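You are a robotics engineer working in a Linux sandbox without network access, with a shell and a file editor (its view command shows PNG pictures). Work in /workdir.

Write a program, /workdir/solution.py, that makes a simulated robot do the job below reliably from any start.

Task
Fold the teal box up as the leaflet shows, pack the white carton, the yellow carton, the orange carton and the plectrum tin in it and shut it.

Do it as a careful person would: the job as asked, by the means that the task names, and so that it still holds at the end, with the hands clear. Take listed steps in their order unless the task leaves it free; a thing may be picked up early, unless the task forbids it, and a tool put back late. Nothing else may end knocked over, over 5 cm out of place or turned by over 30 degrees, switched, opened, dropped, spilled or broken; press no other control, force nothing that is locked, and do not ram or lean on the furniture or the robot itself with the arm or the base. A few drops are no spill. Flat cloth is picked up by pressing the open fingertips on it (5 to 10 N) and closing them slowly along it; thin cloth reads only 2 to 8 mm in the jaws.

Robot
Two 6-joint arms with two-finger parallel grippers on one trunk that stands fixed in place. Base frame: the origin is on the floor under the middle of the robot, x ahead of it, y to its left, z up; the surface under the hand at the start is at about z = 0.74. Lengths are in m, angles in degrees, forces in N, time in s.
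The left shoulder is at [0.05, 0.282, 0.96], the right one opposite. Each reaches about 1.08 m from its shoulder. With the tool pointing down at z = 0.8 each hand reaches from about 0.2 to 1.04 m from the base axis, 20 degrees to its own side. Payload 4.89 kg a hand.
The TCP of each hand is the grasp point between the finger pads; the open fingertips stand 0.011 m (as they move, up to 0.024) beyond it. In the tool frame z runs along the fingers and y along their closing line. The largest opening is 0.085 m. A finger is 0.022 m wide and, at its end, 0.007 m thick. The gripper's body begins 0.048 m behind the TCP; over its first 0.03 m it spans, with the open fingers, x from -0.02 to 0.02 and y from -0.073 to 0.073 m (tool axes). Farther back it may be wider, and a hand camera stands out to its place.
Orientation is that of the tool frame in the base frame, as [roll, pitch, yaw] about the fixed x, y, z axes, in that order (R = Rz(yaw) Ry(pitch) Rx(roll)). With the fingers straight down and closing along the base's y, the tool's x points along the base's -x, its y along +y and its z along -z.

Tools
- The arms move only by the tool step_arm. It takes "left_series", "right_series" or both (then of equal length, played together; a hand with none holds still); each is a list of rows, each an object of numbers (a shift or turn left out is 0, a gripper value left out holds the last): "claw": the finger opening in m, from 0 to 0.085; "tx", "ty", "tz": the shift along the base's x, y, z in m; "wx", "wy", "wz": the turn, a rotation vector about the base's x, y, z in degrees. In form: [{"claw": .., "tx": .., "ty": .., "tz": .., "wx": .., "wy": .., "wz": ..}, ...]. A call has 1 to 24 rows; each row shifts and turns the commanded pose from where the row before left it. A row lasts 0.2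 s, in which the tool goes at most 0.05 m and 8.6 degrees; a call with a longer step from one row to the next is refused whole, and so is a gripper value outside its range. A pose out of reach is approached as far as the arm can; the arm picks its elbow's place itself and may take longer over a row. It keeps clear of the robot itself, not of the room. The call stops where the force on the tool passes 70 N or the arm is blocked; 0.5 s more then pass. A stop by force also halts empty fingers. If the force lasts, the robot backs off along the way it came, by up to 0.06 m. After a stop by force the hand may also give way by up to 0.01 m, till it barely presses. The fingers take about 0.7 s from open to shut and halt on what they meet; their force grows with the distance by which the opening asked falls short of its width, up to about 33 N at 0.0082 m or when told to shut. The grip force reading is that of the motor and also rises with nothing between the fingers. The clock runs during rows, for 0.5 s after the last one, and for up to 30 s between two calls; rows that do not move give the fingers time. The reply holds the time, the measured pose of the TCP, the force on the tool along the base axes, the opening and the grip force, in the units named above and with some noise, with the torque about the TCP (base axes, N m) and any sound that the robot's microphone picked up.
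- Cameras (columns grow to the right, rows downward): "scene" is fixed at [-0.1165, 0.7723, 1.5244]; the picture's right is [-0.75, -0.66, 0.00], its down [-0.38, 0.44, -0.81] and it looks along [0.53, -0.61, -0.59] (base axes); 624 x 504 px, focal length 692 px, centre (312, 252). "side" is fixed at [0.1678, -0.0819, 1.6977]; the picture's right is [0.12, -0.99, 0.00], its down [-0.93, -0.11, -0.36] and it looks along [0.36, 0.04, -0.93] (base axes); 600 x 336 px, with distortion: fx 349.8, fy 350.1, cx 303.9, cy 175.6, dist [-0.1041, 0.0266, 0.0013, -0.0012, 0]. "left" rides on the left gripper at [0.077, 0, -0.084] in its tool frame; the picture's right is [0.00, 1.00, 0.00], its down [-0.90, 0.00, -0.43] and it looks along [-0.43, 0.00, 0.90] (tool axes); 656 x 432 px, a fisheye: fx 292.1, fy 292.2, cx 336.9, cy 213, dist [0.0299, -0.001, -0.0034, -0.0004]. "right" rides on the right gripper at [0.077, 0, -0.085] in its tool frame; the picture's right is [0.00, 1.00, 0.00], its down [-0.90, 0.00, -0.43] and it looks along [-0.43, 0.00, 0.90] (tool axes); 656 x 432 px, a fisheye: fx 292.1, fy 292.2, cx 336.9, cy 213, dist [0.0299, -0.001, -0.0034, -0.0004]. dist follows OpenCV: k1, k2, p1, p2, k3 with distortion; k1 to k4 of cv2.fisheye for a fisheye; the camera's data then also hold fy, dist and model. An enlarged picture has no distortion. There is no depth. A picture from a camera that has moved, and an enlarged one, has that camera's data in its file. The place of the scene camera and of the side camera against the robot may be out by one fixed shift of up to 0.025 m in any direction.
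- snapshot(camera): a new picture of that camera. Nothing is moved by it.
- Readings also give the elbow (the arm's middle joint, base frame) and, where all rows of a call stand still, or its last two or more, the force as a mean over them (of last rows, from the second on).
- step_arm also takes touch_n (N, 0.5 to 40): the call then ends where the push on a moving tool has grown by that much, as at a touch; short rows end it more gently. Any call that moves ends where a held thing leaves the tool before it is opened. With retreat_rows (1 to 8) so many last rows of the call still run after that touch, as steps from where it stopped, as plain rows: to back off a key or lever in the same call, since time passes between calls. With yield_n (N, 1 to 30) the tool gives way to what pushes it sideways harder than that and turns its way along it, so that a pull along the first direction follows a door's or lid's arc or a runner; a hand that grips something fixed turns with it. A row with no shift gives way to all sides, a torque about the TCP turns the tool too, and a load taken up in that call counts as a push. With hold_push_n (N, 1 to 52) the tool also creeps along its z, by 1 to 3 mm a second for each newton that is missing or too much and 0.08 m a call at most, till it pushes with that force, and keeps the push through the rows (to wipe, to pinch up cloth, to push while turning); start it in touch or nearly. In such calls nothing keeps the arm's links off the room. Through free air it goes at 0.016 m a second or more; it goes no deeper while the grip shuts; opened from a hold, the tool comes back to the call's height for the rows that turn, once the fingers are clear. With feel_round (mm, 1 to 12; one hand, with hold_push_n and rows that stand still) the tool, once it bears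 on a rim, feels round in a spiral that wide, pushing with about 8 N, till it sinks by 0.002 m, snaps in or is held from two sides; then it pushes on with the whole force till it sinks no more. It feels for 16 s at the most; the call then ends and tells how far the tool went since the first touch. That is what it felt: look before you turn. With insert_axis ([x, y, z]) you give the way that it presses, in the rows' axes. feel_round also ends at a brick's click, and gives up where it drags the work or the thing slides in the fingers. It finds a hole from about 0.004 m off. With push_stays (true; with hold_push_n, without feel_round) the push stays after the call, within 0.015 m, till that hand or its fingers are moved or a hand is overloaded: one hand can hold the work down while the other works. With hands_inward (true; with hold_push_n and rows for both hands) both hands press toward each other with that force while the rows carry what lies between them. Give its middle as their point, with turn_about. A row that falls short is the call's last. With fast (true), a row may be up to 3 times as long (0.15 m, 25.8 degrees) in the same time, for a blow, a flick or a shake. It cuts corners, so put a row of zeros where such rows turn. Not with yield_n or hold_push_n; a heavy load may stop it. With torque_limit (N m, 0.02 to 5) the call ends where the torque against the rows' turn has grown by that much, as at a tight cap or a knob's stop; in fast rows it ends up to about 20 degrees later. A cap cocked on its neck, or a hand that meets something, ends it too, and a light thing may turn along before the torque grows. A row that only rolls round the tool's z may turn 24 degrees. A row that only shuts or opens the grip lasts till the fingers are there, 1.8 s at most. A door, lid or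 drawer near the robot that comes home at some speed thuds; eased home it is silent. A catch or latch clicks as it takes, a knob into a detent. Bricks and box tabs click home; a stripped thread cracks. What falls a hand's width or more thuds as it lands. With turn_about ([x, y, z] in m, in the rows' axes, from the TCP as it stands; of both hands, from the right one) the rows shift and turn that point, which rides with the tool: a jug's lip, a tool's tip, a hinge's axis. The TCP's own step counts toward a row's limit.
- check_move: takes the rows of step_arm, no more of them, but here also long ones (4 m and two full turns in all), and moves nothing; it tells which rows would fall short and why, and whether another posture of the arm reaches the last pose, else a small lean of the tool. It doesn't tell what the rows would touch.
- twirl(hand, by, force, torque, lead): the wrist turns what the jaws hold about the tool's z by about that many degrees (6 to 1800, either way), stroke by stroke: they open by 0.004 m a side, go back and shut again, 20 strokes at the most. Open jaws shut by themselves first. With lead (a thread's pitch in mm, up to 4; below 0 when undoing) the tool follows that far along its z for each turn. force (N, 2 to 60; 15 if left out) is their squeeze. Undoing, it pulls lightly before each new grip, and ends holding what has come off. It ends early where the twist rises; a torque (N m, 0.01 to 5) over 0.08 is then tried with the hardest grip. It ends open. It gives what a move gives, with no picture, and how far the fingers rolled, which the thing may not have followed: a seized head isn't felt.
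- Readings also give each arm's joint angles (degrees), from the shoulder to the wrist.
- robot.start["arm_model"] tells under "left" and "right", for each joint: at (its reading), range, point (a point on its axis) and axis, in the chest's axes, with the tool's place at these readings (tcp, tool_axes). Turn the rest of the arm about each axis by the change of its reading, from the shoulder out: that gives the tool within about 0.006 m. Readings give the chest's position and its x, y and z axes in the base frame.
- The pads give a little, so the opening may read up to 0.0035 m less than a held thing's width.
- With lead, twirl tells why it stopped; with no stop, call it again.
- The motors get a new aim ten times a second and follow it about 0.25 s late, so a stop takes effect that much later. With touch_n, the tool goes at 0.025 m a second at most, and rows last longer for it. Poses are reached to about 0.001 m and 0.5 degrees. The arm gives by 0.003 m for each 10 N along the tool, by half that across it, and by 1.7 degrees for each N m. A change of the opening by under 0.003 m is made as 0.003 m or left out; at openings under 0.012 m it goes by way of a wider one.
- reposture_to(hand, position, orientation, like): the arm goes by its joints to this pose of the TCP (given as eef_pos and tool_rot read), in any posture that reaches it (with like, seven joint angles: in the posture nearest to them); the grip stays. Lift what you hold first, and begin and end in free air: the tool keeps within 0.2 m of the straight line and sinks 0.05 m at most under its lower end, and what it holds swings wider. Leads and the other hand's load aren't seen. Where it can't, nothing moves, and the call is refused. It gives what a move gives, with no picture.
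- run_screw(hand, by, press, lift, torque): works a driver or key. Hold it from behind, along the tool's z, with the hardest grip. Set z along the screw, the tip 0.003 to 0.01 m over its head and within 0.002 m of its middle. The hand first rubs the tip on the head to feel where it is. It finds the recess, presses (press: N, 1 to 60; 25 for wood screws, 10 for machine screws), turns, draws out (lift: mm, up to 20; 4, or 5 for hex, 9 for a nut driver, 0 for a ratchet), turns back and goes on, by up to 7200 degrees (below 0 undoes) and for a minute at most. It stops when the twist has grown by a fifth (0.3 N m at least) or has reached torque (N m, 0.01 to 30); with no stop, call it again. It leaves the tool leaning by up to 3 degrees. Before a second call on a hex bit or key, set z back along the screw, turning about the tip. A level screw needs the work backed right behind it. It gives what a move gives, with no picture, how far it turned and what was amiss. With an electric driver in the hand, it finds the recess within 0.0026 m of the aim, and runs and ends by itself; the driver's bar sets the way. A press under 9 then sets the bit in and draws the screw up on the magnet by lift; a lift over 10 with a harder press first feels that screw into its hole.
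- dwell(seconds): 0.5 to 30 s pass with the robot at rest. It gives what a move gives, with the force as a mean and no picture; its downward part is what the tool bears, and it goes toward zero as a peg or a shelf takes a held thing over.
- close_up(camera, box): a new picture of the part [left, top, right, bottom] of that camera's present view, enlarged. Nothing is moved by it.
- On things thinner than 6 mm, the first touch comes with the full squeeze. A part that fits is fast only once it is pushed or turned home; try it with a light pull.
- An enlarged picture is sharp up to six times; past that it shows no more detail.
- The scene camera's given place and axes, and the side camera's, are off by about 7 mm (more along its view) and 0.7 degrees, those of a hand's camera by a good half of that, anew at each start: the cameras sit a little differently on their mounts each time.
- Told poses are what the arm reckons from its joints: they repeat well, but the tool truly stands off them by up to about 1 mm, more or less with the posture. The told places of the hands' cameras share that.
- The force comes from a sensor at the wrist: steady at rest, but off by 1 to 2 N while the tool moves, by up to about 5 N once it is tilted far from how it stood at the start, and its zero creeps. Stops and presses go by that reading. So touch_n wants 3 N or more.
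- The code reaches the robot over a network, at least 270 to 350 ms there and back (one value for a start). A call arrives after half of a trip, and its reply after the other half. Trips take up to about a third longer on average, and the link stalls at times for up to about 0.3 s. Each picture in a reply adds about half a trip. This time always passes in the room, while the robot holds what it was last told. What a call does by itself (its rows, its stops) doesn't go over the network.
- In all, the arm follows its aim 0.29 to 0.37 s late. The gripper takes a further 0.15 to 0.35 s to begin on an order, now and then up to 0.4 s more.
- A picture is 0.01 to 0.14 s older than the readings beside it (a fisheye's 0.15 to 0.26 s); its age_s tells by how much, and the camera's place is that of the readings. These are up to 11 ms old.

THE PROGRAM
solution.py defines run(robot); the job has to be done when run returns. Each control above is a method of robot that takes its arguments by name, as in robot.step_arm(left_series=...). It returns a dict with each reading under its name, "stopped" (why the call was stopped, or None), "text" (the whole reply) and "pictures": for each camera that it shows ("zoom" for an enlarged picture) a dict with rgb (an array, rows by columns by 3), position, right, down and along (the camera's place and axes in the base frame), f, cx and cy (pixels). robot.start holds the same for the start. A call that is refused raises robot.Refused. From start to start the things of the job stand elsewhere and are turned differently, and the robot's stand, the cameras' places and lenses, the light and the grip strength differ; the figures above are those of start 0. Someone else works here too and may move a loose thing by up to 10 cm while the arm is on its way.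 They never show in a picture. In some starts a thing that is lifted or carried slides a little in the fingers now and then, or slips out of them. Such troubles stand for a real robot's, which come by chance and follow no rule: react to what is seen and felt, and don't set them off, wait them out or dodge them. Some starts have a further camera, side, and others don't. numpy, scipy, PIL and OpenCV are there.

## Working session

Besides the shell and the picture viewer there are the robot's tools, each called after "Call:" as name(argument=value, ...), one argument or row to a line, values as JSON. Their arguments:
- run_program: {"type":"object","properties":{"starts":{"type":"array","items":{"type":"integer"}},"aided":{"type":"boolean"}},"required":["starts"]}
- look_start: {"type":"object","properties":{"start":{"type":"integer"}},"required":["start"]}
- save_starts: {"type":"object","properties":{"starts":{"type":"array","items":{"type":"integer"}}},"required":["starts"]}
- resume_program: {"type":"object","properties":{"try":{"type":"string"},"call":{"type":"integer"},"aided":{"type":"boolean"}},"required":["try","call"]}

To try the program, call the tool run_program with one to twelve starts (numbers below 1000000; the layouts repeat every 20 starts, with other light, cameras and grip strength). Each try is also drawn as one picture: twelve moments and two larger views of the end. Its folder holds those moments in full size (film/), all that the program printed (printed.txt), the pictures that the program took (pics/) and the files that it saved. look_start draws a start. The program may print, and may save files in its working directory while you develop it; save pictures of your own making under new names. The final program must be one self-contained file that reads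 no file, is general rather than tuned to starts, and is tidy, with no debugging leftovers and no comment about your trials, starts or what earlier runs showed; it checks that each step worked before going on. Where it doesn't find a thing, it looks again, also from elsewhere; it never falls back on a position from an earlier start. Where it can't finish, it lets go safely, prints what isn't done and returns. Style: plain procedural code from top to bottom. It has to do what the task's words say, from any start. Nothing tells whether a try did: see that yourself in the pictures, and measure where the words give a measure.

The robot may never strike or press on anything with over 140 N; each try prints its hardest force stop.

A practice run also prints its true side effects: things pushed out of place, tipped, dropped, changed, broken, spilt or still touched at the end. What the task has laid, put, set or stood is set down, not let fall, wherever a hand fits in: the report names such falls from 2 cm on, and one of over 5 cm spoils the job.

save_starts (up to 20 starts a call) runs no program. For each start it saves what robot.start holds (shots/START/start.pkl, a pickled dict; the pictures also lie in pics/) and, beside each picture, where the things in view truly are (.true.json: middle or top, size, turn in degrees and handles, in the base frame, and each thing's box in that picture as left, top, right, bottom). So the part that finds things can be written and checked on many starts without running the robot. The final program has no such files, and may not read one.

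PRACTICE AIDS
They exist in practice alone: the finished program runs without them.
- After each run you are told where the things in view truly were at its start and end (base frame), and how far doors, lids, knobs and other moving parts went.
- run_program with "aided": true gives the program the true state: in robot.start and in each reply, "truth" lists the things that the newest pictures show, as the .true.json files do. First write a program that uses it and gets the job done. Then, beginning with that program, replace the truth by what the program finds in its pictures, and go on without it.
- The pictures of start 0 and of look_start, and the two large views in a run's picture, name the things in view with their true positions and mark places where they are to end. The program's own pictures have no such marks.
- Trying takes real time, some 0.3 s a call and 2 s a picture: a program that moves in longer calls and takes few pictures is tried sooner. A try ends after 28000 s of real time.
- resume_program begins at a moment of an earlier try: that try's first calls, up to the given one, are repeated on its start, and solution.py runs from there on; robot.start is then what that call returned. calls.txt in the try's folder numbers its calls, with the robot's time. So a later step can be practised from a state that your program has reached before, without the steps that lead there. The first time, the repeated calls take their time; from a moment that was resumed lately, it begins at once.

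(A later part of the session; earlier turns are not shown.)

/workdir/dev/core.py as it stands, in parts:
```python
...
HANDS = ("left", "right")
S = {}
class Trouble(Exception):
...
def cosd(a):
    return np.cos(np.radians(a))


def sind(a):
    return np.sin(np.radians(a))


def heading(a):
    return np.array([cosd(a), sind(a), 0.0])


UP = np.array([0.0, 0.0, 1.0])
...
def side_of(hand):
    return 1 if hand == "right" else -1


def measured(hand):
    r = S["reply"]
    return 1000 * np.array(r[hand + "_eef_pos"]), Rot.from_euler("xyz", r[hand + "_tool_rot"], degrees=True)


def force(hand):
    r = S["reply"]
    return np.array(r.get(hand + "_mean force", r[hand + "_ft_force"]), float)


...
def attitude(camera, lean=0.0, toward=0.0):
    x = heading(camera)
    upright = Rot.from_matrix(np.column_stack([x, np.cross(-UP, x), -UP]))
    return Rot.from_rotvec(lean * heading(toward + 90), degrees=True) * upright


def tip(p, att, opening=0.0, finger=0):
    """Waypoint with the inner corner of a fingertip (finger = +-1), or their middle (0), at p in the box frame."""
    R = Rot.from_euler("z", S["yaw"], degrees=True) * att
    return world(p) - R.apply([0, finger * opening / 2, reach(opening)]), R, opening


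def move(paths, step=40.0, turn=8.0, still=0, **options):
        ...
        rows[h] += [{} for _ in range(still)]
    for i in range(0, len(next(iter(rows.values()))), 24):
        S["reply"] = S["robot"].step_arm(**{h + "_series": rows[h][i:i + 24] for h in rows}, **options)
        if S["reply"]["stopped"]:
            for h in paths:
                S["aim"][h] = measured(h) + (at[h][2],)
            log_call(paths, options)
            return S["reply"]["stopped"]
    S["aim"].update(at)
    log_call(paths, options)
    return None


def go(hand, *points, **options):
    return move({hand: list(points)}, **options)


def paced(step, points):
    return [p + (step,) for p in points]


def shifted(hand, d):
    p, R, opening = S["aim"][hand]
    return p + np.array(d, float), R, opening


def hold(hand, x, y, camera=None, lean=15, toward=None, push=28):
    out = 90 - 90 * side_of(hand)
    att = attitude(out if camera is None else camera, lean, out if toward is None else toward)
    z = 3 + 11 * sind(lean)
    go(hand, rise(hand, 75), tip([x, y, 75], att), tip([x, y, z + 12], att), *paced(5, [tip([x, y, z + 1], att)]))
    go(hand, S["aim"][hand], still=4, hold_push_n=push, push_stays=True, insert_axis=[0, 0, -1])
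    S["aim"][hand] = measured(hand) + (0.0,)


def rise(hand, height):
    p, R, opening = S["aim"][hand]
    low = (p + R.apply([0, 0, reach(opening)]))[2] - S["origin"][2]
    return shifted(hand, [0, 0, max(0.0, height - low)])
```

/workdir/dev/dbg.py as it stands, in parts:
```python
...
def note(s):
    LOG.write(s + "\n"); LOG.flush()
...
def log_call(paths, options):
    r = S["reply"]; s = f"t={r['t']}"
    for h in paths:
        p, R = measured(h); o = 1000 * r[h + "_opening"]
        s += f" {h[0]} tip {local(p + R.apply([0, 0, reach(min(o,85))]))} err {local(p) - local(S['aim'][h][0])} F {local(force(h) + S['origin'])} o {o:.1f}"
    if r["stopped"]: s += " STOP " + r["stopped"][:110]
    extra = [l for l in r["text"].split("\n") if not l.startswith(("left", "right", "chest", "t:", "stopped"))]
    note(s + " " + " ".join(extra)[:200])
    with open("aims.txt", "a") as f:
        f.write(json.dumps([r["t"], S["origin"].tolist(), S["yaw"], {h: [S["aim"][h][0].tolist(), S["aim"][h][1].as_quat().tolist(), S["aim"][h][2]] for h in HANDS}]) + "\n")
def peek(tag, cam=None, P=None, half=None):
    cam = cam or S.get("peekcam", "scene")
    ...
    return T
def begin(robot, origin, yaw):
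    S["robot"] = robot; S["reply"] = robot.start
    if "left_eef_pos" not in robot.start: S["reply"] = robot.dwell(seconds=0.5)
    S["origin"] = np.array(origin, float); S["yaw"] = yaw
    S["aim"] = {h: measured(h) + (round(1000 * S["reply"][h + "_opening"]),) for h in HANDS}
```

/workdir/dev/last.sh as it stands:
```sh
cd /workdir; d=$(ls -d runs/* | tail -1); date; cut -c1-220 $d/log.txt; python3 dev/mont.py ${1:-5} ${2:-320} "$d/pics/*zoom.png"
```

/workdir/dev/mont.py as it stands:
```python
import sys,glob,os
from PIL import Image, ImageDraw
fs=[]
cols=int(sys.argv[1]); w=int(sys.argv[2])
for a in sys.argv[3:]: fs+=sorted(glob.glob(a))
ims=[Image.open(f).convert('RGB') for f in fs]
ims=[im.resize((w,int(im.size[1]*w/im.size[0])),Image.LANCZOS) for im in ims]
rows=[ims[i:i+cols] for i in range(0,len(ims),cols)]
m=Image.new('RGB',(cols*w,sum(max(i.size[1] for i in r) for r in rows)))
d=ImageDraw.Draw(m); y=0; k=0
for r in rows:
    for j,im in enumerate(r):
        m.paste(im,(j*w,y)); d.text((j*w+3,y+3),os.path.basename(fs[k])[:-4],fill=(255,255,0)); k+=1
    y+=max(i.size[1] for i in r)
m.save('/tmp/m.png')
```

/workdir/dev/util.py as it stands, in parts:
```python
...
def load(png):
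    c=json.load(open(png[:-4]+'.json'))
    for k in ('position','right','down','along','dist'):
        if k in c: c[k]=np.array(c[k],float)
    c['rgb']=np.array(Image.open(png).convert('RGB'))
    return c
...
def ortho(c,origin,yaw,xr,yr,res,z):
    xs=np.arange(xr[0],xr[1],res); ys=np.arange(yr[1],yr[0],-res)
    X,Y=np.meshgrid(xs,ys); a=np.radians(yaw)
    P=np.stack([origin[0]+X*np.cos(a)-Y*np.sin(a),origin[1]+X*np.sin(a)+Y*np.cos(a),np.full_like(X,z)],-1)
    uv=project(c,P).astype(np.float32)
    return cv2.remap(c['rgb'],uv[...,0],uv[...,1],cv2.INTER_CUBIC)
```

```bash
cd /workdir; python3 - <<'E'
import re
s=open('dev/core.py').read()
s=s.replace('''    S["aim"].update(at)
    log_call''','''    S["aim"].update(at)
    for h in S["holding"] & set(paths):
        S["holding"].remove(h)
        at[h][0][2] = measured(h)[0][2] + 0.4
    log_call''')
s=s.replace('''    go(hand, rise(hand, 75), tip([x, y, 75], att), tip([x, y, z + 12], att), *paced(5, [tip([x, y, z + 1], att)]))
    go(hand, S["aim"][hand], still=4, hold_push_n=push, push_stays=True, insert_axis=[0, 0, -1])
    S["aim"][hand] = measured(hand) + (0.0,)
''','''    if hand in S["holding"]:
        go(hand, rise(hand, 75))
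    go(hand, rise(hand, 75), tip([x, y, 75], att), tip([x, y, z + 12], att), *paced(5, [tip([x, y, z + 1], att)]))
    go(hand, S["aim"][hand], still=4, hold_push_n=push, push_stays=True, insert_axis=[0, 0, -1])
    S["aim"][hand] = shifted(hand, [0, 0, -0.45 * push])
    S["holding"].add(hand)
''')
s=s.replace('S = {}','S = {"holding": set()}')
open('dev/core.py','w').write(s)
s=open('dev/dbg.py').read()
s=s.replace('''for h in HANDS}]) + "\\n")''','''for h in HANDS}, sorted(S["holding"])]) + "\\n")''')
s+='''    if RESUME:
        S["aim"] = {h: (np.array(a[0]), Rot.from_quat(a[1]), a[2]) for h, a in RESUME[3].items()}
        S["holding"] = set(RESUME[4])
'''
s=s.replace('''def begin(''','''def mark():
    with open("aims.txt", "a") as f:
        f.write(json.dumps([S["reply"]["t"], S["origin"].tolist(), S["yaw"], {h: [S["aim"][h][0].tolist(), S["aim"][h][1].as_quat().tolist(), S["aim"][h][2]] for h in HANDS}, sorted(S["holding"])]) + "\\n")
def begin(''')
s=re.sub(r'    note\(s \+ " " \+ " ".join\(extra\)\[:200\]\)\n    with open.*?\n.*?\n','    note(s + " " + " ".join(extra)[:200])\n    mark()\n',s,flags=re.S,count=1)
open('dev/dbg.py','w').write(s)
s=open('dev/core.py').read()
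s=s.replace('''    S["holding"].add(hand)
''','''    S["holding"].add(hand)
    mark()
''')
open('dev/core.py','w').write(s)
E
cat > dev/mk.sh <<'E'
# mk.sh exp [run-number call]
cd /workdir; cat dev/core.py dev/fold.py dev/dbg.py dev/${1:-e1}.py > solution.py
python3 - "$2" "$3" >> solution.py <<'P'
import sys,glob,json
r,c=sys.argv[1:3]
if not r: print("RESUME = None")
else:
    d=glob.glob(f'/workdir/runs/{int(r):03d}_*')[0]
    t=[float(l.split()[1]) for l in open(d+'/calls.txt') if l.split()[0]==c][0]
    a=[json.loads(l) for l in open(d+'/aims.txt')]
    print("RESUME =",[x for x in a if x[0]<=t+0.06][-1]); print(d,t,file=sys.stderr)
P
python3 -m pyflakes solution.py 2>/dev/null; python3 -c "import ast;ast.parse(open('solution.py').read())"
E
cat > dev/fold.py <<'E'


def panel_frame(hand, hinge, out, camera, lean, opening):
    att = attitude(camera, lean, out)
    finger = 1 if att.apply([0, 1, 0]) @ heading(out) > 0 else -1
    return lambda u, z: tip(np.array([*hinge, 0.0]) + u * heading(out) + z * UP, att, opening, finger)


def pushed(hand, out):
    return force(hand) @ heading(out + S["yaw"])


def prise(hand, hinge, out, camera, length, angle, bite=7):
    """Catches the free edge of a flat panel with one pad and swings it up; it stays ajar."""
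    at = panel_frame(hand, hinge, out, camera, 10, 36)
    for attempt in range(3):
        go(hand, rise(hand, 75), at(length + 7, 75), at(length + 7, 5))
        go(hand, at(length + 7, -3), step=2, touch_n=4)
        z0 = S["aim"][hand][0][2] - at(length + 7, 0)[0][2] - 0.7
        r = length - bite - attempt
        go(hand, at(length + 2, z0), at(r, z0), step=3, still=1)
        note(f"z0 {z0:.1f}")
        arc = [at(r * cosd(a), z0 + (r + 1.5) * sind(a)) for a in np.linspace(0, angle, 15)[1:]]
        go(hand, *arc, step=6)
        peek("prised")
        if pushed(hand, out) > 2.5:
            return at, at(length + 7, (r + 1.5) * sind(angle))
    raise Trouble("prise")


def bend(hand, at, away, length, angle, seconds):
    """Gets under a panel that stands ajar and bends it over to that angle."""
    path = [away, at(length + 7, 4), at(length - 1, 4), at(0.82 * length, 0.3 * length), at(0.6 * length, 0.5 * length), at(0.3 * length, 0.58 * length)]
    r = 0.68 * length
    path += [at(r * cosd(a) + 1.5 * sind(a), 1.5 + r * sind(a) - 1.5 * cosd(a)) for a in np.linspace(90, angle, 5)]
    go(hand, *path, step=10, still=5 * seconds)
    peek("bent")
    go(hand, at(-0.3 * length, 0.8 * length), at(0.3 * length, 0.9 * length), at(0.8 * length, length + 10), at(0.8 * length, 75), step=20)
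    peek("let go")


def fold_side(hand):
    s = side_of(hand)
    at, away = prise(hand, (s * 91.5, 0), 90 - 90 * s, -90, 45, 45)
    bend(hand, at, away, 45, 136, 2)


def fold_ear(hand, end, deep=22):
    """Sweeps an ear round (end -1: front, +1: back)."""
    s = side_of(hand)
    out = 90 - 90 * s
    lean = 8
    att = attitude(-90, lean, out)
    def at(u, v, h=15):
        p = np.array([s * (91.5 + u * cosd(lean) + h * sind(lean)), end * (56 + v), 1.5 + h * cosd(lean) - u * sind(lean)])
        return tip(p, att, 60, s)
    go(hand, rise(hand, 75), at(26, 36, 75), at(26, 36))
    path = [at(12, 36), at(0, 36), at(-12, 33), at(-22, 22), at(-26, 8), at(-27, -8), at(-26, -24), at(-deep, -36)]
    go(hand, *path, step=9, still=3)
    peek("ear round")
    go(hand, at(-30, -20), at(-32, 0), at(-28, 24), at(-28, 24, 75), step=20)
    peek("ear let go")


def roll_front(hand):
    s = side_of(hand)
    x = 18 * s
    camera = 90 - 90 * s
    at, away = prise(hand, (x, -59), -90, camera, 96, 32, bite=5)
    go(hand, away, at(104, 5), at(80, 8), at(60, 25), at(40, 38), at(20, 44), at(2, 44), step=12)
    peek("front up")
E
cat > dev/e1.py <<'E'
def run(robot):
    begin(robot, [545, 79.3, 740], -90.3)
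    move({"left": [tip([-60, 10, 120], attitude(180, 15, 180))], "right": [tip([150, 0, 120], attitude(-90, 9, 0), 36)]})
    hold("left", -40, 10)
    fold_side("right")
    go("left", rise("left", 75), tip([-150, 0, 80], attitude(-90, 9, 180), 36))
    hold("right", 40, 10)
    fold_side("left")
    fold_ear("left", -1)
    go("right", rise("right", 75), tip([130, -80, 80], attitude(-90, 9, 0), 60))
    hold("left", -50, 25)
    fold_ear("right", -1)
    roll_front("right")
E
sh dev/mk.sh e1; tail -45 dev/dbg.py | head -30
```

```text
import json
np.set_printoptions(precision=1, suppress=True, linewidth=200)
LOG = open("log.txt", "w")
def note(s):
    LOG.write(s + "\n"); LOG.flush()
def local(p):
    return Rot.from_euler("z", -S["yaw"], degrees=True).apply(p - S["origin"])
def log_call(paths, options):
    r = S["reply"]; s = f"t={r['t']}"
    for h in paths:
        p, R = measured(h); o = 1000 * r[h + "_opening"]
        s += f" {h[0]} tip {local(p + R.apply([0, 0, reach(min(o,85))]))} err {local(p) - local(S['aim'][h][0])} F {local(force(h) + S['origin'])} o {o:.1f}"
    if r["stopped"]: s += " STOP " + r["stopped"][:110]
    extra = [l for l in r["text"].split("\n") if not l.startswith(("left", "right", "chest", "t:", "stopped"))]
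    note(s + " " + " ".join(extra)[:200])
    mark()
def peek(tag, cam=None, P=None, half=None):
    cam = cam or S.get("peekcam", "scene")
    if cam == "none": return
    cams = S.setdefault("cams", {k: v for k, v in S["robot"].start["pictures"].items() if k in ("scene", "side")})
    if cam not in cams: cams[cam] = S["robot"].snapshot(camera=cam)["pictures"][cam]
    c = cams[cam]
    d = world(S.get("peekat", [0, 0, 30]) if P is None else P) / 1000 - c["position"]; z = d @ c["along"]
    u = c["cx"] + c["f"] * (d @ c["right"]) / z; v = c["cy"] + c["f"] * (d @ c["down"]) / z
    s = (half or S.get("peekhalf", 0.17)) * c["f"] / z; H, W = c["rgb"].shape[:2]
    r = S["robot"].close_up(camera=cam, box=[int(max(0, u - s)), int(max(0, v - s * H / W)), int(min(W, u + s)), int(min(H, v + s * H / W))])
    T = {t["name"]: t for t in r.get("truth", [])}
    b = T.get("teal box")
```

Call:
run_program(
  starts=[14],
  aided=true,
)

```text
start 14: the program crashed; ended at 130 s after 54 calls; force stops 0; side effects: po box is still touched; picture: runs/018_start14/film.png
truly, at the start (base frame, m): teal box middle [0.545, 0.079, 0.741], turned -90.0 degrees; white carton middle [0.551, 0.324, 0.75], turned 2.0 degrees; teal box inside top [0.546, 0.079, 0.743], turned -90.0 degrees; yellow carton middle [0.644, 0.361, 0.75], turned -96.0 degrees; orange carton middle [0.617, -0.242, 0.75], turned 21.0 degrees; plectrum tin middle [0.573, -0.141, 0.748], turned -16.0 degrees; teal box left side middle [0.545, 0.194, 0.741], turned to 0.0 degrees (shut 90.0, open 0.0); teal box left back ear middle [0.626, 0.193, 0.741], turned to 0.0 degrees (shut 90.0, open 0.0); teal box left front ear middle [0.461, 0.194, 0.741], turned to -0.0 degrees (shut 90.0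, open 0.0); teal box left lid wing middle [0.706, 0.182, 0.741], turned to 0.0 degrees (shut 90.0, open 0.0); teal box right back ear middle [0.625, -0.035, 0.741], turned to 0.0 degrees (shut 90.0, open 0.0); teal box right lid wing middle [0.705, -0.025, 0.741], turned to 0.0 degrees (shut 90.0, open 0.0); teal box right side middle [0.544, -0.035, 0.741], turned to 0.0 degrees (shut 90.0, open 0.0); teal box back wall middle [0.626, 0.079, 0.741], turned to -0.0 degrees (shut 90.0, open 0.0); teal box front wall middle [0.463, 0.08, 0.741], turned to -0.0 degrees (shut 90.0, open 0.0); teal box right front ear middle [0.46, -0.034, 0.741], turned to -0.0 degrees (shut 90.0, open 0.0)
truly, at the end (base frame, m): teal box middle [0.549, 0.079, 0.741], turned -90.0 degrees; white carton middle [0.551, 0.324, 0.75], turned 2.0 degrees; teal box inside top [0.55, 0.079, 0.743], turned -90.0 degrees; yellow carton middle [0.644, 0.361, 0.75], turned -96.0 degrees; orange carton middle [0.617, -0.242, 0.75], turned 21.0 degrees; plectrum tin middle [0.573, -0.141, 0.748], turned -16.0 degrees; teal box left side middle [0.549, 0.178, 0.763], turned to 71.6 degrees (shut 90.0, open 0.0); teal box left back ear middle [0.63, 0.178, 0.763], turned to 0.0 degrees (shut 90.0, open 0.0); teal box inner wall middle [0.415, 0.08, 0.742], turned to 0.0 degrees (shut 90.0, open 0.0); teal box wall top middle [0.441, 0.08, 0.742], turned to -0.0 degrees (shut 90.0, open 0.0); teal box front wall middle [0.467, 0.08, 0.742], turned to 0.0 degrees (shut 90.0, open 0.0); teal box left front ear middle [0.49, 0.151, 0.772], turned to 84.4 degrees (shut 90.0, open 0.0); teal box back wall middle [0.63, 0.079, 0.741], turned to 0.0 degrees (shut 90.0, open 0.0); teal box right front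 ear middle [0.49, 0.008, 0.772], turned to 84.0 degrees (shut 90.0, open 0.0); teal box left lid wing middle [0.71, 0.182, 0.742], turned to 0.0 degrees (shut 90.0, open 0.0); teal box lid middle [0.707, 0.079, 0.742], turned to -0.0 degrees (shut 90.0, open 0.0)
truly, parts that move: teal box left side turns from 90 (shut) to 0 (open) degrees: 0 at the start, 0 to 131.8 on the way, 71.6 at the end; teal box left back ear turns from 90 (shut) to 0 (open) degrees: 0 at the start, 0 to 0 on the way, 0 at the end; teal box left front ear turns from 90 (shut) to 0 (open) degrees: -0 at the start, -0 to 154.9 on the way, 84.4 at the end; teal box left lid wing turns from 90 (shut) to 0 (open) degrees: 0 at the start, 0 to 0 on the way, 0 at the end; teal box right back ear turns from 90 (shut) to 0 (open) degrees: 0 at the start, 0 to 0 on the way, 0 at the end; teal box right lid wing turns from 90 (shut) to 0 (open) degrees: 0 at the start, 0 to 0 on the way, -0 at the end; teal box right side turns from 90 (shut) to 0 (open) degrees: 0 at the start, 0 to 130.7 on the way, 71 at the end; teal box back wall turns from 90 (shut) to 0 (open) degrees: -0 at the start, -0 to -0 on the way, 0 at the end
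Traceback (most recent call last):
  File "solution.py", line 258, in run
    roll_front("right")
    ~~~~~~~~~~^^^^^^^^^
  File "solution.py", line 199, in roll_front
    at, away = prise(hand, (x, -59), -90, camera, 96, 32, bite=5)
               ~~~~~^^^^^^^^^^^^^^^^^^^^^^^^^^^^^^^^^^^^^^^^^^^^^
  File "solution.py", line 158, in prise
    raise Trouble("prise")
<run_path>.Trouble: prise
```

```bash
cd /workdir; sh dev/last.sh
```

```text
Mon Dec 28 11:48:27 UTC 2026
t=3.3 l tip [-59.7  10.  120.1] err [0.3 0.1 0.1] F [-0.6  0.6  0.2] o 0.0 r tip [149.8  -0.6 120.4] err [-0.4 -0.6  0.4] F [0.3 0.9 0.9] o 36.4 
t=6.0 l tip [-39.3  10.1   6.5] err [ 0.7  0.2 -0.3] F [-0.2  0.3  0.1] o 0.0 
t=8.0 l tip [-39.5  10.5   5.7] err [ 0.5  0.6 -1.1] F [-1.2 -5.1 21.8] o 0.0 
t=10.3 r tip [125.6  -0.7   9. ] err [-0.2 -0.6  0.8] F [-0.1  0.7  0.6] o 36.4 
t=12.2 r tip [125.3  -1.1   4.4] err [0. 0. 0.] F [-0.   0.8  1.4] o 36.4 STOP stopped in row 4 (right hand): the force on the tool changed by as much as was asked; the commanded pose now l 
t=14.4 r tip [116.5   0.5   4.1] err [4.4 0.5 0.3] F [13.  -0.1  3.3] o 37.9 
z0 0.5
t=18.3 r tip [105.    1.1  33. ] err [4.  1.1 1.3] F [12.2 -0.8  5.9] o 37.6 
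  <prised> ([0.545, 0.08, 0.741], -90.0, 0) RS=40.4
t=26.9 r tip [53.4  0.7 27.7] err [0.6 0.7 0.7] F [2.3 0.4 3.4] o 36.4 
  <bent> ([0.546, 0.08, 0.741], -90.0, 0) RS=130.7
t=29.9 r tip [110.2   0.2  77.4] err [ 0.5  0.2 -0.8] F [-0.1  0.2  0.2] o 36.4 
  <let go> ([0.546, 0.08, 0.741], -90.0, 0) RS=74.2
t=34.5 l tip [-150.1   -0.2   80.9] err [-0.1 -0.1 -0.4] F [-0.3  0.4 -0.5] o 36.0 
t=39.1 r tip [40.4 11.4  5.9] err [ 0.4  1.3 -0.9] F [-0.4  0.8  2. ] o 0.0 
t=41.1 r tip [40.4 11.5  5. ] err [ 0.4  1.3 -1.8] F [ 2.1 -4.4 22.1] o 0.0 
t=43.2 l tip [-125.7   -0.4    7.5] err [ 0.  -0.5 -0.7] F [-0.4  0.3  0.4] o 36.0 
t=44.8 l tip [-125.8   -1.3    4.8] err [0. 0. 0.] F [-0.2 -0.3  0.3] o 36.0 STOP stopped in row 4 (left hand): the force on the tool changed by as much as was asked; the commanded pose now li 
t=47.1 l tip [-117.2    1.7    4.5] err [-5.   1.8  0.3] F [-16.1   0.6   2.1] o 37.6 
z0 0.9
t=50.9 l tip [-104.6    1.7   34.4] err [-3.5  1.7  2.3] F [-12.6  -1.    6.8] o 37.6 
  <prised> ([0.546, 0.079, 0.741], -90.0, 0) LS=42.0 RS=74.2
t=59.6 l tip [-54.1   1.2  27.5] err [-1.1  1.3  0.5] F [-3.8  0.4  1.8] o 36.4 
  <bent> ([0.547, 0.079, 0.741], -90.0, 0) LS=131.8 RS=74.2
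t=62.4 l tip [-110.3    1.9   77.6] err [-0.5  2.  -0.5] F [-0.8 -0.  -0.3] o 36.0 
  <let go> ([0.547, 0.079, 0.741], -90.0, 0) RS=74.2 LS=74.8
t=65.4 l tip [-149.7  -90.7    8.2] err [-0.6  1.4 -0.4] F [-0.5 -0.2  0. ] o 60.0 
t=70.3 l tip [-102.4  -18.3   14.7] err [-0.8  1.8 -0.5] F [ 0.6 -0.2  0.3] o 60.0 
  <ear round> ([0.547, 0.08, 0.741], -90.0, 0) LFE=154.8 LS=72.1 RS=74.2
t=73.7 l tip [-104.7  -78.2   74.8] err [-0.8  1.8 -0.7] F [-0.4 -0.3 -0.3] o 60.0 
  <ear let go> ([0.547, 0.08, 0.741], -90.0, 0) RS=74.2 LFE=84.4 LS=71.6
t=78.3 r tip [130.9 -78.7  79.3] err [ 0.9  1.2 -0.4] F [-0.4  0.7  0.3] o 60.7 
t=83.1 l tip [-51.5  26.3   6.5] err [-1.5  1.4 -0.3] F [-0.6  0.4  0.1] o 0.0 
t=85.2 l tip [-51.4  26.8   5.5] err [-1.4  1.8 -1.3] F [-1.5 -5.2 21.4] o 0.0 
t=87.0 r tip [150.2 -91.1   8.2] err [ 1.1  0.8 -0.6] F [-0.2 -0.   1. ] o 60.7 
t=91.9 r tip [102.8 -19.6  15.2] err [ 1.3  0.3 -0.2] F [-0.3 -0.3  0.7] o 60.7 
  <ear round> ([0.547, 0.08, 0.741], -90.0, 0) RFE=154.0 RS=71.1 LS=71.6 LFE=84.4
t=95.2 r tip [104.8 -79.3  75.6] err [ 0.9  0.6 -0.1] F [0.3 0.2 0.3] o 60.7 
  <ear let go> ([0.547, 0.08, 0.741], -90.0, 0) LS=71.6 RFE=84.0 LFE=84.4 RS=71.0
t=99.9 r tip [  18.8 -143.4    8.4] err [1.  1.  0.3] F [-0.2 -0.4  0. ] o 35.5 
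t=101.7 r tip [  18.6 -143.3    0.1] err [0.8 1.1 0. ] F [-0.4 -0.2  0.5] o 35.5 
t=104.0 r tip [  19.2 -136.6   -0.2] err [ 1.3 -4.   0.3] F [ -0.4 -13.7   4.2] o 37.2 
z0 -3.7
t=107.9 r tip [  18.8 -116.9   48.5] err [1.  1.5 0.1] F [ 0.1 -0.6 -0.6] o 35.5 
  <prised> ([0.548, 0.08, 0.741], -90.0, 0) LS=71.6 LFE=84.4 RFE=84.0
t=110.3 r tip [  18.8 -143.5    8.2] err [1.  0.7 0.1] F [ 0.2 -0.7  0.2] o 35.5 
t=112.2 r tip [  18.7 -143.4    0.8] err [0.9 0.8 0.7] F [ 0.2 -0.6  0.2] o 35.5 
t=114.4 r tip [  18.8 -136.5   -0.2] err [ 0.9 -4.9  0.2] F [  0.7 -17.6   4.6] o 37.6 
z0 -3.7
t=118.3 r tip [  18.5 -115.8   47.6] err [ 0.6  1.8 -0.3] F [-0.1 -0.4 -0.2] o 35.5 
  <prised> ([0.548, 0.08, 0.741], -90.0, 0) LS=71.6 LFE=84.4 RFE=84.0
t=120.8 r tip [  18.7 -143.4    7.5] err [ 0.9  0.8 -0.6] F [-0.2 -0.2 -0.1] o 35.5 
t=122.6 r tip [  18.4 -143.2   -0. ] err [ 0.6  1.  -0.1] F [-0.3 -0.1  0.6] o 35.5 
t=124.9 r tip [  18.7 -136.3   -0.3] err [ 0.8 -5.6  0.1] F [ -0.9 -19.3   5.2] o 37.9 
z0 -3.7
t=128.9 r tip [  18.7 -115.5   47. ] err [ 0.9  1.2 -0.3] F [-0.3 -0.5 -0.5] o 35.5 
  <prised> ([0.549, 0.079, 0.741], -90.0, 0) LS=71.6 LFE=84.4 RFE=84.0
```

```bash
cd /workdir; cat > dev/lay.py <<'E'
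import sys; sys.path.insert(0,'dev')
from util import *
ims=[]
cam=sys.argv[1]
for s in map(int,sys.argv[2:]):
    c=load(f'shots/{s}/pics/000_{cam}.png')
    o=ortho(c,[0,0],-90,(-0.6,0.6),(0.15,1.05),0.003,0.74).copy()
    for x in np.arange(0.2,1.05,0.1):
        r=int((1.05-x)/0.003); cv2.line(o,(0,r),(12,r),(255,0,0),1); cv2.putText(o,f'{x:.1f}',(14,r+4),0,0.35,(255,255,0),1)
        for u in range(50,400,50): cv2.circle(o,(u,r),1,(255,0,0),-1)
    cv2.putText(o,str(s),(360,20),0,0.7,(255,255,255),2)
    ims.append(o)
while len(ims)%4: ims.append(ims[0]*0)
Image.fromarray(np.vstack([np.hstack(ims[i:i+4]) for i in range(0,len(ims),4)])).save('/tmp/m.png')
E
python3 dev/lay.py side $(seq 0 19)
```

```text
(no output)
```

View /tmp/m.png

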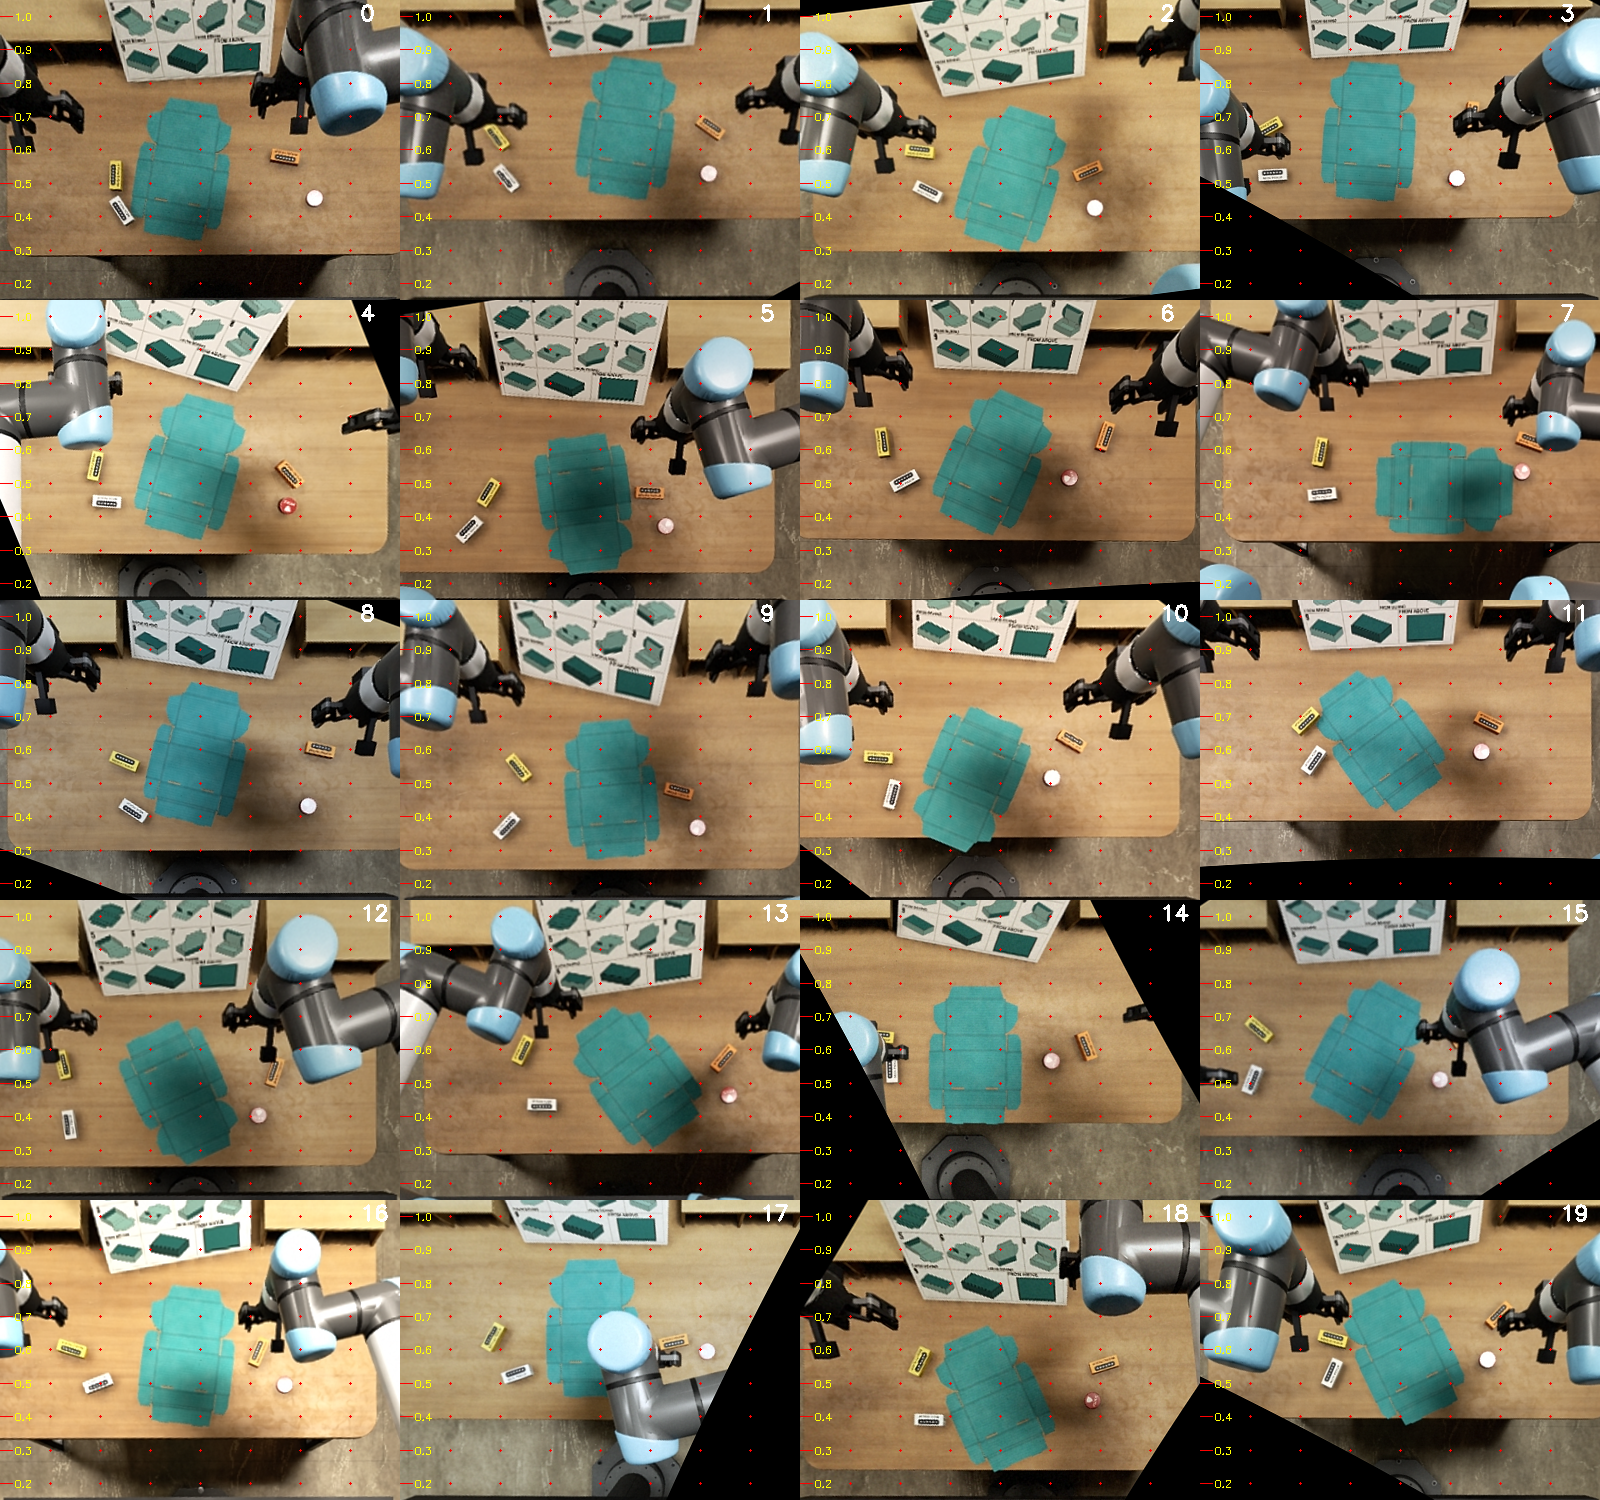

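```bash
cd /workdir; cat >> dev/dbg.py <<'E'
def true_pose(tag="pose"):
    T = peek(tag)
    b = T["teal box"]
    yaws = []
    for n, t in T.items():
        if "axis" in t and any(k in n for k in ("front wall", "back wall")):
            yaws.append(np.degrees(np.arctan2(t["axis"][1], t["axis"][0])))
    yaw = b["yaw"]
    d = [(y - yaw + 90) % 180 - 90 for y in yaws]
    S["yaw"] = yaw + (np.clip(np.mean(d), -0.5, 0.5) if d else 0) / 2
    S["origin"] = np.array([1000 * b["centre"][0], 1000 * b["centre"][1], 740.0])
    mark()
    return T
E
python3 - <<'E'
s=open('/workdir/dev/dbg.py').read()
s=s.replace('''        S["holding"] = set(RESUME[4])''','''        S["holding"] = set(RESUME[4]); S["origin"] = np.array(RESUME[1]); S["yaw"] = RESUME[2]''')
s=s.replace('def begin(robot, origin, yaw):','def begin(robot, origin=(0, 0, 0), yaw=0):')
open('/workdir/dev/dbg.py','w').write(s)
s=open('/workdir/dev/fold.py').read()
s=s[:s.index('def roll_front')]+'''def roll_front(hand):
    s = side_of(hand)
    x = 18 * s
    camera = 90 - 90 * s
    at, away = prise(hand, (x, -59), -90, camera, 96, 30, bite=4)
    go(hand, away, at(104, 5), at(80, 8), at(60, 25), at(40, 38), at(20, 44), at(2, 44), step=12)
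    peek("front up")
'''
open('/workdir/dev/fold.py','w').write(s)
E
grep -n " 9[4-7]\.[0-9] s" runs/018_start14/calls.txt
cat > dev/e2.py <<'E'
def run(robot):
    begin(robot)
    S["holding"].clear()
    S["aim"]["left"] = measured("left") + (0.0,)
    go("left", shifted("left", [30, 0, 0]), step=5, hold_push_n=20, insert_axis=[0, 0, -1])
    S["aim"]["left"] = shifted("left", [0, 0, -8]); S["holding"].add("left")
    true_pose()
    hold("left", -50, 25)
    roll_front("right")
E
sh dev/mk.sh e2 18 39
```

```text
38:38 95.2 s step_arm
39:39 95.6 s close_up/workdir/runs/018_start14 95.6
```

Call:
resume_program(
  try="runs/018_start14",
  call=39,
  aided=true,
)

```text
start 14: the program crashed; ended at 139 s after 21 calls; force stops 0; side effects: po box is still touched; picture: runs/019_start14/film.png
truly, at the start (base frame, m): teal box middle [0.545, 0.079, 0.741], turned -90.0 degrees; white carton middle [0.551, 0.324, 0.75], turned 2.0 degrees; teal box inside top [0.546, 0.079, 0.743], turned -90.0 degrees; yellow carton middle [0.644, 0.361, 0.75], turned -96.0 degrees; orange carton middle [0.617, -0.242, 0.75], turned 21.0 degrees; plectrum tin middle [0.573, -0.141, 0.748], turned -16.0 degrees; teal box left side middle [0.545, 0.194, 0.741], turned to 0.0 degrees (shut 90.0, open 0.0); teal box left back ear middle [0.626, 0.193, 0.741], turned to 0.0 degrees (shut 90.0, open 0.0); teal box left front ear middle [0.461, 0.194, 0.741], turned to -0.0 degrees (shut 90.0, open 0.0); teal box left lid wing middle [0.706, 0.182, 0.741], turned to 0.0 degrees (shut 90.0, open 0.0); teal box right back ear middle [0.625, -0.035, 0.741], turned to 0.0 degrees (shut 90.0, open 0.0); teal box right lid wing middle [0.705, -0.025, 0.741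], turned to 0.0 degrees (shut 90.0, open 0.0); teal box right side middle [0.544, -0.035, 0.741], turned to 0.0 degrees (shut 90.0, open 0.0); teal box back wall middle [0.626, 0.079, 0.741], turned to -0.0 degrees (shut 90.0, open 0.0); teal box front wall middle [0.463, 0.08, 0.741], turned to -0.0 degrees (shut 90.0, open 0.0); teal box right front ear middle [0.46, -0.034, 0.741], turned to -0.0 degrees (shut 90.0, open 0.0)
truly, at the end (base frame, m): teal box middle [0.576, 0.079, 0.741], turned -90.0 degrees; white carton middle [0.551, 0.324, 0.75], turned 2.0 degrees; teal box inside top [0.578, 0.079, 0.743], turned -90.0 degrees; yellow carton middle [0.644, 0.361, 0.75], turned -96.0 degrees; orange carton middle [0.617, -0.242, 0.75], turned 21.0 degrees; plectrum tin middle [0.573, -0.141, 0.748], turned -16.0 degrees; teal box left side middle [0.577, 0.178, 0.763], turned to 71.6 degrees (shut 90.0, open 0.0); teal box left back ear middle [0.658, 0.177, 0.763], turned to 0.0 degrees (shut 90.0, open 0.0); teal box inner wall middle [0.443, 0.08, 0.742], turned to -0.0 degrees (shut 90.0, open 0.0); teal box wall top middle [0.469, 0.08, 0.742], turned to -0.2 degrees (shut 90.0, open 0.0); teal box front wall middle [0.495, 0.08, 0.742], turned to 0.1 degrees (shut 90.0, open 0.0); teal box left front ear middle [0.518, 0.151, 0.772], turned to 84.2 degrees (shut 90.0, open 0.0); teal box back wall middle [0.658, 0.079, 0.742], turned to 0.0 degrees (shut 90.0, open 0.0); teal box right front ear middle [0.517, 0.007, 0.772], turned to 83.9 degrees (shut 90.0, open 0.0); teal box left lid wing middle [0.738, 0.181, 0.742], turned to 0.0 degrees (shut 90.0, open 0.0); teal box lid middle [0.735, 0.078, 0.742], turned to -0.0 degrees (shut 90.0, open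 0.0)
truly, parts that move: teal box left side turns from 90 (shut) to 0 (open) degrees: 0 at the start, 0 to 131.8 on the way, 71.6 at the end; teal box left back ear turns from 90 (shut) to 0 (open) degrees: 0 at the start, 0 to 0 on the way, 0 at the end; teal box left front ear turns from 90 (shut) to 0 (open) degrees: -0 at the start, -0 to 154.9 on the way, 84.2 at the end; teal box left lid wing turns from 90 (shut) to 0 (open) degrees: 0 at the start, 0 to 0 on the way, 0 at the end; teal box right back ear turns from 90 (shut) to 0 (open) degrees: 0 at the start, 0 to 0 on the way, 0 at the end; teal box right lid wing turns from 90 (shut) to 0 (open) degrees: 0 at the start, 0 to 0 on the way, -0 at the end; teal box right side turns from 90 (shut) to 0 (open) degrees: 0 at the start, 0 to 130.7 on the way, 71 at the end; teal box back wall turns from 90 (shut) to 0 (open) degrees: -0 at the start, -0 to -0 on the way, 0 at the end
Traceback (most recent call last):
  File "solution.py", line 267, in run
    roll_front("right")
    ~~~~~~~~~~^^^^^^^^^
  File "solution.py", line 199, in roll_front
    at, away = prise(hand, (x, -59), -90, camera, 96, 30, bite=4)
               ~~~~~^^^^^^^^^^^^^^^^^^^^^^^^^^^^^^^^^^^^^^^^^^^^^
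  File "solution.py", line 158, in prise
    raise Trouble("prise")
<run_path>.Trouble: prise
```

```bash
cd /workdir; sh dev/last.sh 3 500
```

```text
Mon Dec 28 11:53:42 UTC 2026
t=98.1 l tip [-51.5  55.1   5.7] err [-0.1 -2.2  0.1] F [-0.6 -7.8 20.1] o 0.0 
  <pose> ([0.574, 0.079, 0.741], -91.0, 0) LS=71.6 LFE=84.2 RFE=83.9 RS=71.0
t=101.0 l tip [-51.8  27.   75.6] err [ 0.  -1.  -0.4] F [ 0.1  0.  -0.2] o 0.0 
t=103.5 l tip [-50.2  24.5   6.5] err [-0.2 -0.5 -0.3] F [-0.6  0.2  0.1] o 0.0 
t=105.6 l tip [-50.2  24.6   5.5] err [-0.1 -0.4 -1.3] F [-1.2 -5.5 22.2] o 0.0 
t=109.7 r tip [  19.1 -143.8    8.7] err [1.1 0.5 0.5] F [-0.7 -0.   0. ] o 36.7 
t=111.5 r tip [  19.  -143.8    4.1] err [0. 0. 0.] F [-0.1 -0.5  0.1] o 36.7 STOP stopped in row 4 (right hand): the force on the tool changed by as much as was asked; the commanded pose now l 
t=113.6 r tip [  17.8 -134.4    4.2] err [-0.2 -0.9  0.7] F [ 0.9 -6.1  3.3] o 37.2 
z0 0.2
t=117.5 r tip [  17.6 -119.7   50.3] err [-0.3  1.2  0.1] F [ 0.2 -0.9 -0.3] o 36.7 
  <prised> ([0.575, 0.079, 0.741], -91.0, 0) LS=71.6 IW=0.7 WT=0.5 LFE=84.2 RFE=83.9
t=120.0 r tip [  17.7 -143.6    8.2] err [-0.3  0.7  0. ] F [-0.3 -0.2  0.1] o 36.7 
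t=121.9 r tip [  18.  -143.7    4.2] err [0. 0. 0.] F [ 0.1 -0.4  0.2] o 36.7 STOP stopped in row 4 (right hand): the force on the tool changed by as much as was asked; the commanded pose now l 
t=124.2 r tip [  17.6 -133.8    4.2] err [-0.4 -1.4  0.6] F [-0.5 -5.9  2.7] o 37.2 
z0 0.3
t=128.0 r tip [  17.3 -120.7   49.8] err [-0.8 -0.5  0.1] F [-0.1 -0.5 -0.6] o 36.7 
  <prised> ([0.576, 0.079, 0.741], -91.0, 0) LS=71.6 IW=0.8 WT=0.6 LFE=84.2 RFE=83.9
t=130.4 r tip [  17.5 -144.3    8.3] err [-0.6  0.1  0.1] F [-0.1 -0.6  0. ] o 36.7 
t=132.3 r tip [  17.3 -145.1    4.1] err [0. 0. 0.] F [ 0.2 -0.4  0.5] o 36.7 STOP stopped in row 4 (right hand): the force on the tool changed by as much as was asked; the commanded pose now l 
t=134.6 r tip [  17.8 -133.2    4.2] err [-0.2 -1.7  0.7] F [ 1.  -9.3  3.8] o 37.6 
z0 0.2
t=138.5 r tip [  17.9 -118.6   49.1] err [-0.   0.5 -0. ] F [ 0.1 -0.5  0.1] o 36.7 
  <prised> ([0.576, 0.079, 0.741], -90.0, 0) LS=71.6 LFE=84.2 RFE=83.9
```

```bash
cd /workdir; python3 - <<'E'
s=open('/workdir/dev/fold.py').read()
s=s.replace('''        r = length - bite - attempt
        go(hand, at(length + 2, z0), at(r, z0), step=3, still=1)
        note(f"z0 {z0:.1f}")
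        arc = [at(r * cosd(a), z0 + (r + 1.5) * sind(a)) for a in np.linspace(0, angle, 15)[1:]]
        go(hand, *arc, step=6)
''','''        r = length - bite
        go(hand, at(length + 2, z0), at(r, z0), step=4)
        for _ in range(3):
            missing = 14 + attempt - pushed(hand, out)
            if missing < 2:
                break
            r -= missing / 2.5
            go(hand, at(r, z0))
        note(f"z0 {z0:.1f} r {r:.1f}")
        arc = [at(r * cosd(a), z0 + (r + 1.5) * sind(a)) for a in np.linspace(0, angle, 10)[1:]]
        go(hand, *arc, step=8)
''')
s=s.replace("96, 30, bite=4)","96, 30)")
open('/workdir/dev/fold.py','w').write(s)
E
head -8 runs/019_start14/calls.txt; sed -n 38,48p runs/019_start14/calls.txt
cat > dev/e2.py <<'E'
def run(robot):
    begin(robot)
    roll_front("right")
E
sh dev/mk.sh e2 19 45
```

```text
1 3.3 s step_arm
2 6.0 s step_arm
3 8.0 s step_arm
4 10.3 s step_arm
5 12.2 s step_arm
6 14.4 s step_arm
7 18.3 s step_arm
8 18.7 s close_up
38 95.2 s step_arm
39 95.6 s close_up
40 98.1 s step_arm
41 98.6 s snapshot
42 99.2 s close_up
43 101.0 s step_arm
44 103.5 s step_arm
45 105.6 s step_arm
46 109.7 s step_arm
47 111.5 s step_arm
48 113.6 s step_arm/workdir/runs/019_start14 105.6
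```

Call:
resume_program(
  try="runs/019_start14",
  call=45,
  aided=true,
)

```text
start 14: the program ran to its end; ended at 138 s after 17 calls; force stops 0; side effects: po box is still touched; picture: runs/020_start14/film.png
truly, at the start (base frame, m): teal box middle [0.545, 0.079, 0.741], turned -90.0 degrees; white carton middle [0.551, 0.324, 0.75], turned 2.0 degrees; teal box inside top [0.546, 0.079, 0.743], turned -90.0 degrees; yellow carton middle [0.644, 0.361, 0.75], turned -96.0 degrees; orange carton middle [0.617, -0.242, 0.75], turned 21.0 degrees; plectrum tin middle [0.573, -0.141, 0.748], turned -16.0 degrees; teal box left side middle [0.545, 0.194, 0.741], turned to 0.0 degrees (shut 90.0, open 0.0); teal box left back ear middle [0.626, 0.193, 0.741], turned to 0.0 degrees (shut 90.0, open 0.0); teal box left front ear middle [0.461, 0.194, 0.741], turned to -0.0 degrees (shut 90.0, open 0.0); teal box left lid wing middle [0.706, 0.182, 0.741], turned to 0.0 degrees (shut 90.0, open 0.0); teal box right back ear middle [0.625, -0.035, 0.741], turned to 0.0 degrees (shut 90.0, open 0.0); teal box right lid wing middle [0.705, -0.025, 0.741], turned to 0.0 degrees (shut 90.0, open 0.0); teal box right side middle [0.544, -0.035, 0.741], turned to 0.0 degrees (shut 90.0, open 0.0); teal box back wall middle [0.626, 0.079, 0.741], turned to -0.0 degrees (shut 90.0, open 0.0); teal box front wall middle [0.463, 0.08, 0.741], turned to -0.0 degrees (shut 90.0, open 0.0); teal box right front ear middle [0.46, -0.034, 0.741], turned to -0.0 degrees (shut 90.0, open 0.0)
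truly, at the end (base frame, m): teal box middle [0.579, 0.079, 0.741], turned -90.0 degrees; white carton middle [0.551, 0.324, 0.75], turned 2.0 degrees; teal box inside top [0.58, 0.079, 0.743], turned -90.0 degrees; yellow carton middle [0.644, 0.361, 0.75], turned -96.0 degrees; orange carton middle [0.617, -0.242, 0.75], turned 21.0 degrees; plectrum tin middle [0.573, -0.141, 0.748], turned -16.0 degrees; teal box left side middle [0.578, 0.178, 0.763], turned to 71.6 degrees (shut 90.0, open 0.0); teal box right front ear middle [0.52, 0.007, 0.772], turned to 83.9 degrees (shut 90.0, open 0.0); teal box left back ear middle [0.659, 0.178, 0.763], turned to 0.0 degrees (shut 90.0, open 0.0); teal box front wall middle [0.497, 0.079, 0.742], turned to 0.8 degrees (shut 90.0, open 0.0); teal box left front ear middle [0.52, 0.151, 0.772], turned to 84.2 degrees (shut 90.0, open 0.0); teal box back wall middle [0.66, 0.08, 0.742], turned to 0.0 degrees (shut 90.0, open 0.0); teal box wall top middle [0.471, 0.079, 0.742], turned to -0.2 degrees (shut 90.0, open 0.0); teal box right side middle [0.579, -0.02, 0.763], turned to 71.0 degrees (shut 90.0, open 0.0); teal box inner wall middle [0.446, 0.079, 0.742], turned to -0.1 degrees (shut 90.0, open 0.0); teal box left lid wing middle [0.739, 0.183, 0.742], turned to 0.0 degrees (shut 90.0, open 0.0)
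truly, parts that move: teal box left side turns from 90 (shut) to 0 (open) degrees: 0 at the start, 0 to 71.6 on the way, 71.6 at the end; teal box left back ear turns from 90 (shut) to 0 (open) degrees: 0 at the start, 0 to 0 on the way, 0 at the end; teal box left front ear turns from 90 (shut) to 0 (open) degrees: -0 at the start, -0 to 84.4 on the way, 84.2 at the end; teal box left lid wing turns from 90 (shut) to 0 (open) degrees: 0 at the start, 0 to 0 on the way, 0 at the end; teal box right back ear turns from 90 (shut) to 0 (open) degrees: 0 at the start, 0 to 0 on the way, 0 at the end; teal box right lid wing turns from 90 (shut) to 0 (open) degrees: 0 at the start, 0 to 0 on the way, 0 at the end; teal box right side turns from 90 (shut) to 0 (open) degrees: 0 at the start, 0 to 71 on the way, 71 at the end; teal box back wall turns from 90 (shut) to 0 (open) degrees: -0 at the start, -0 to -0 on the way, 0 at the end
```

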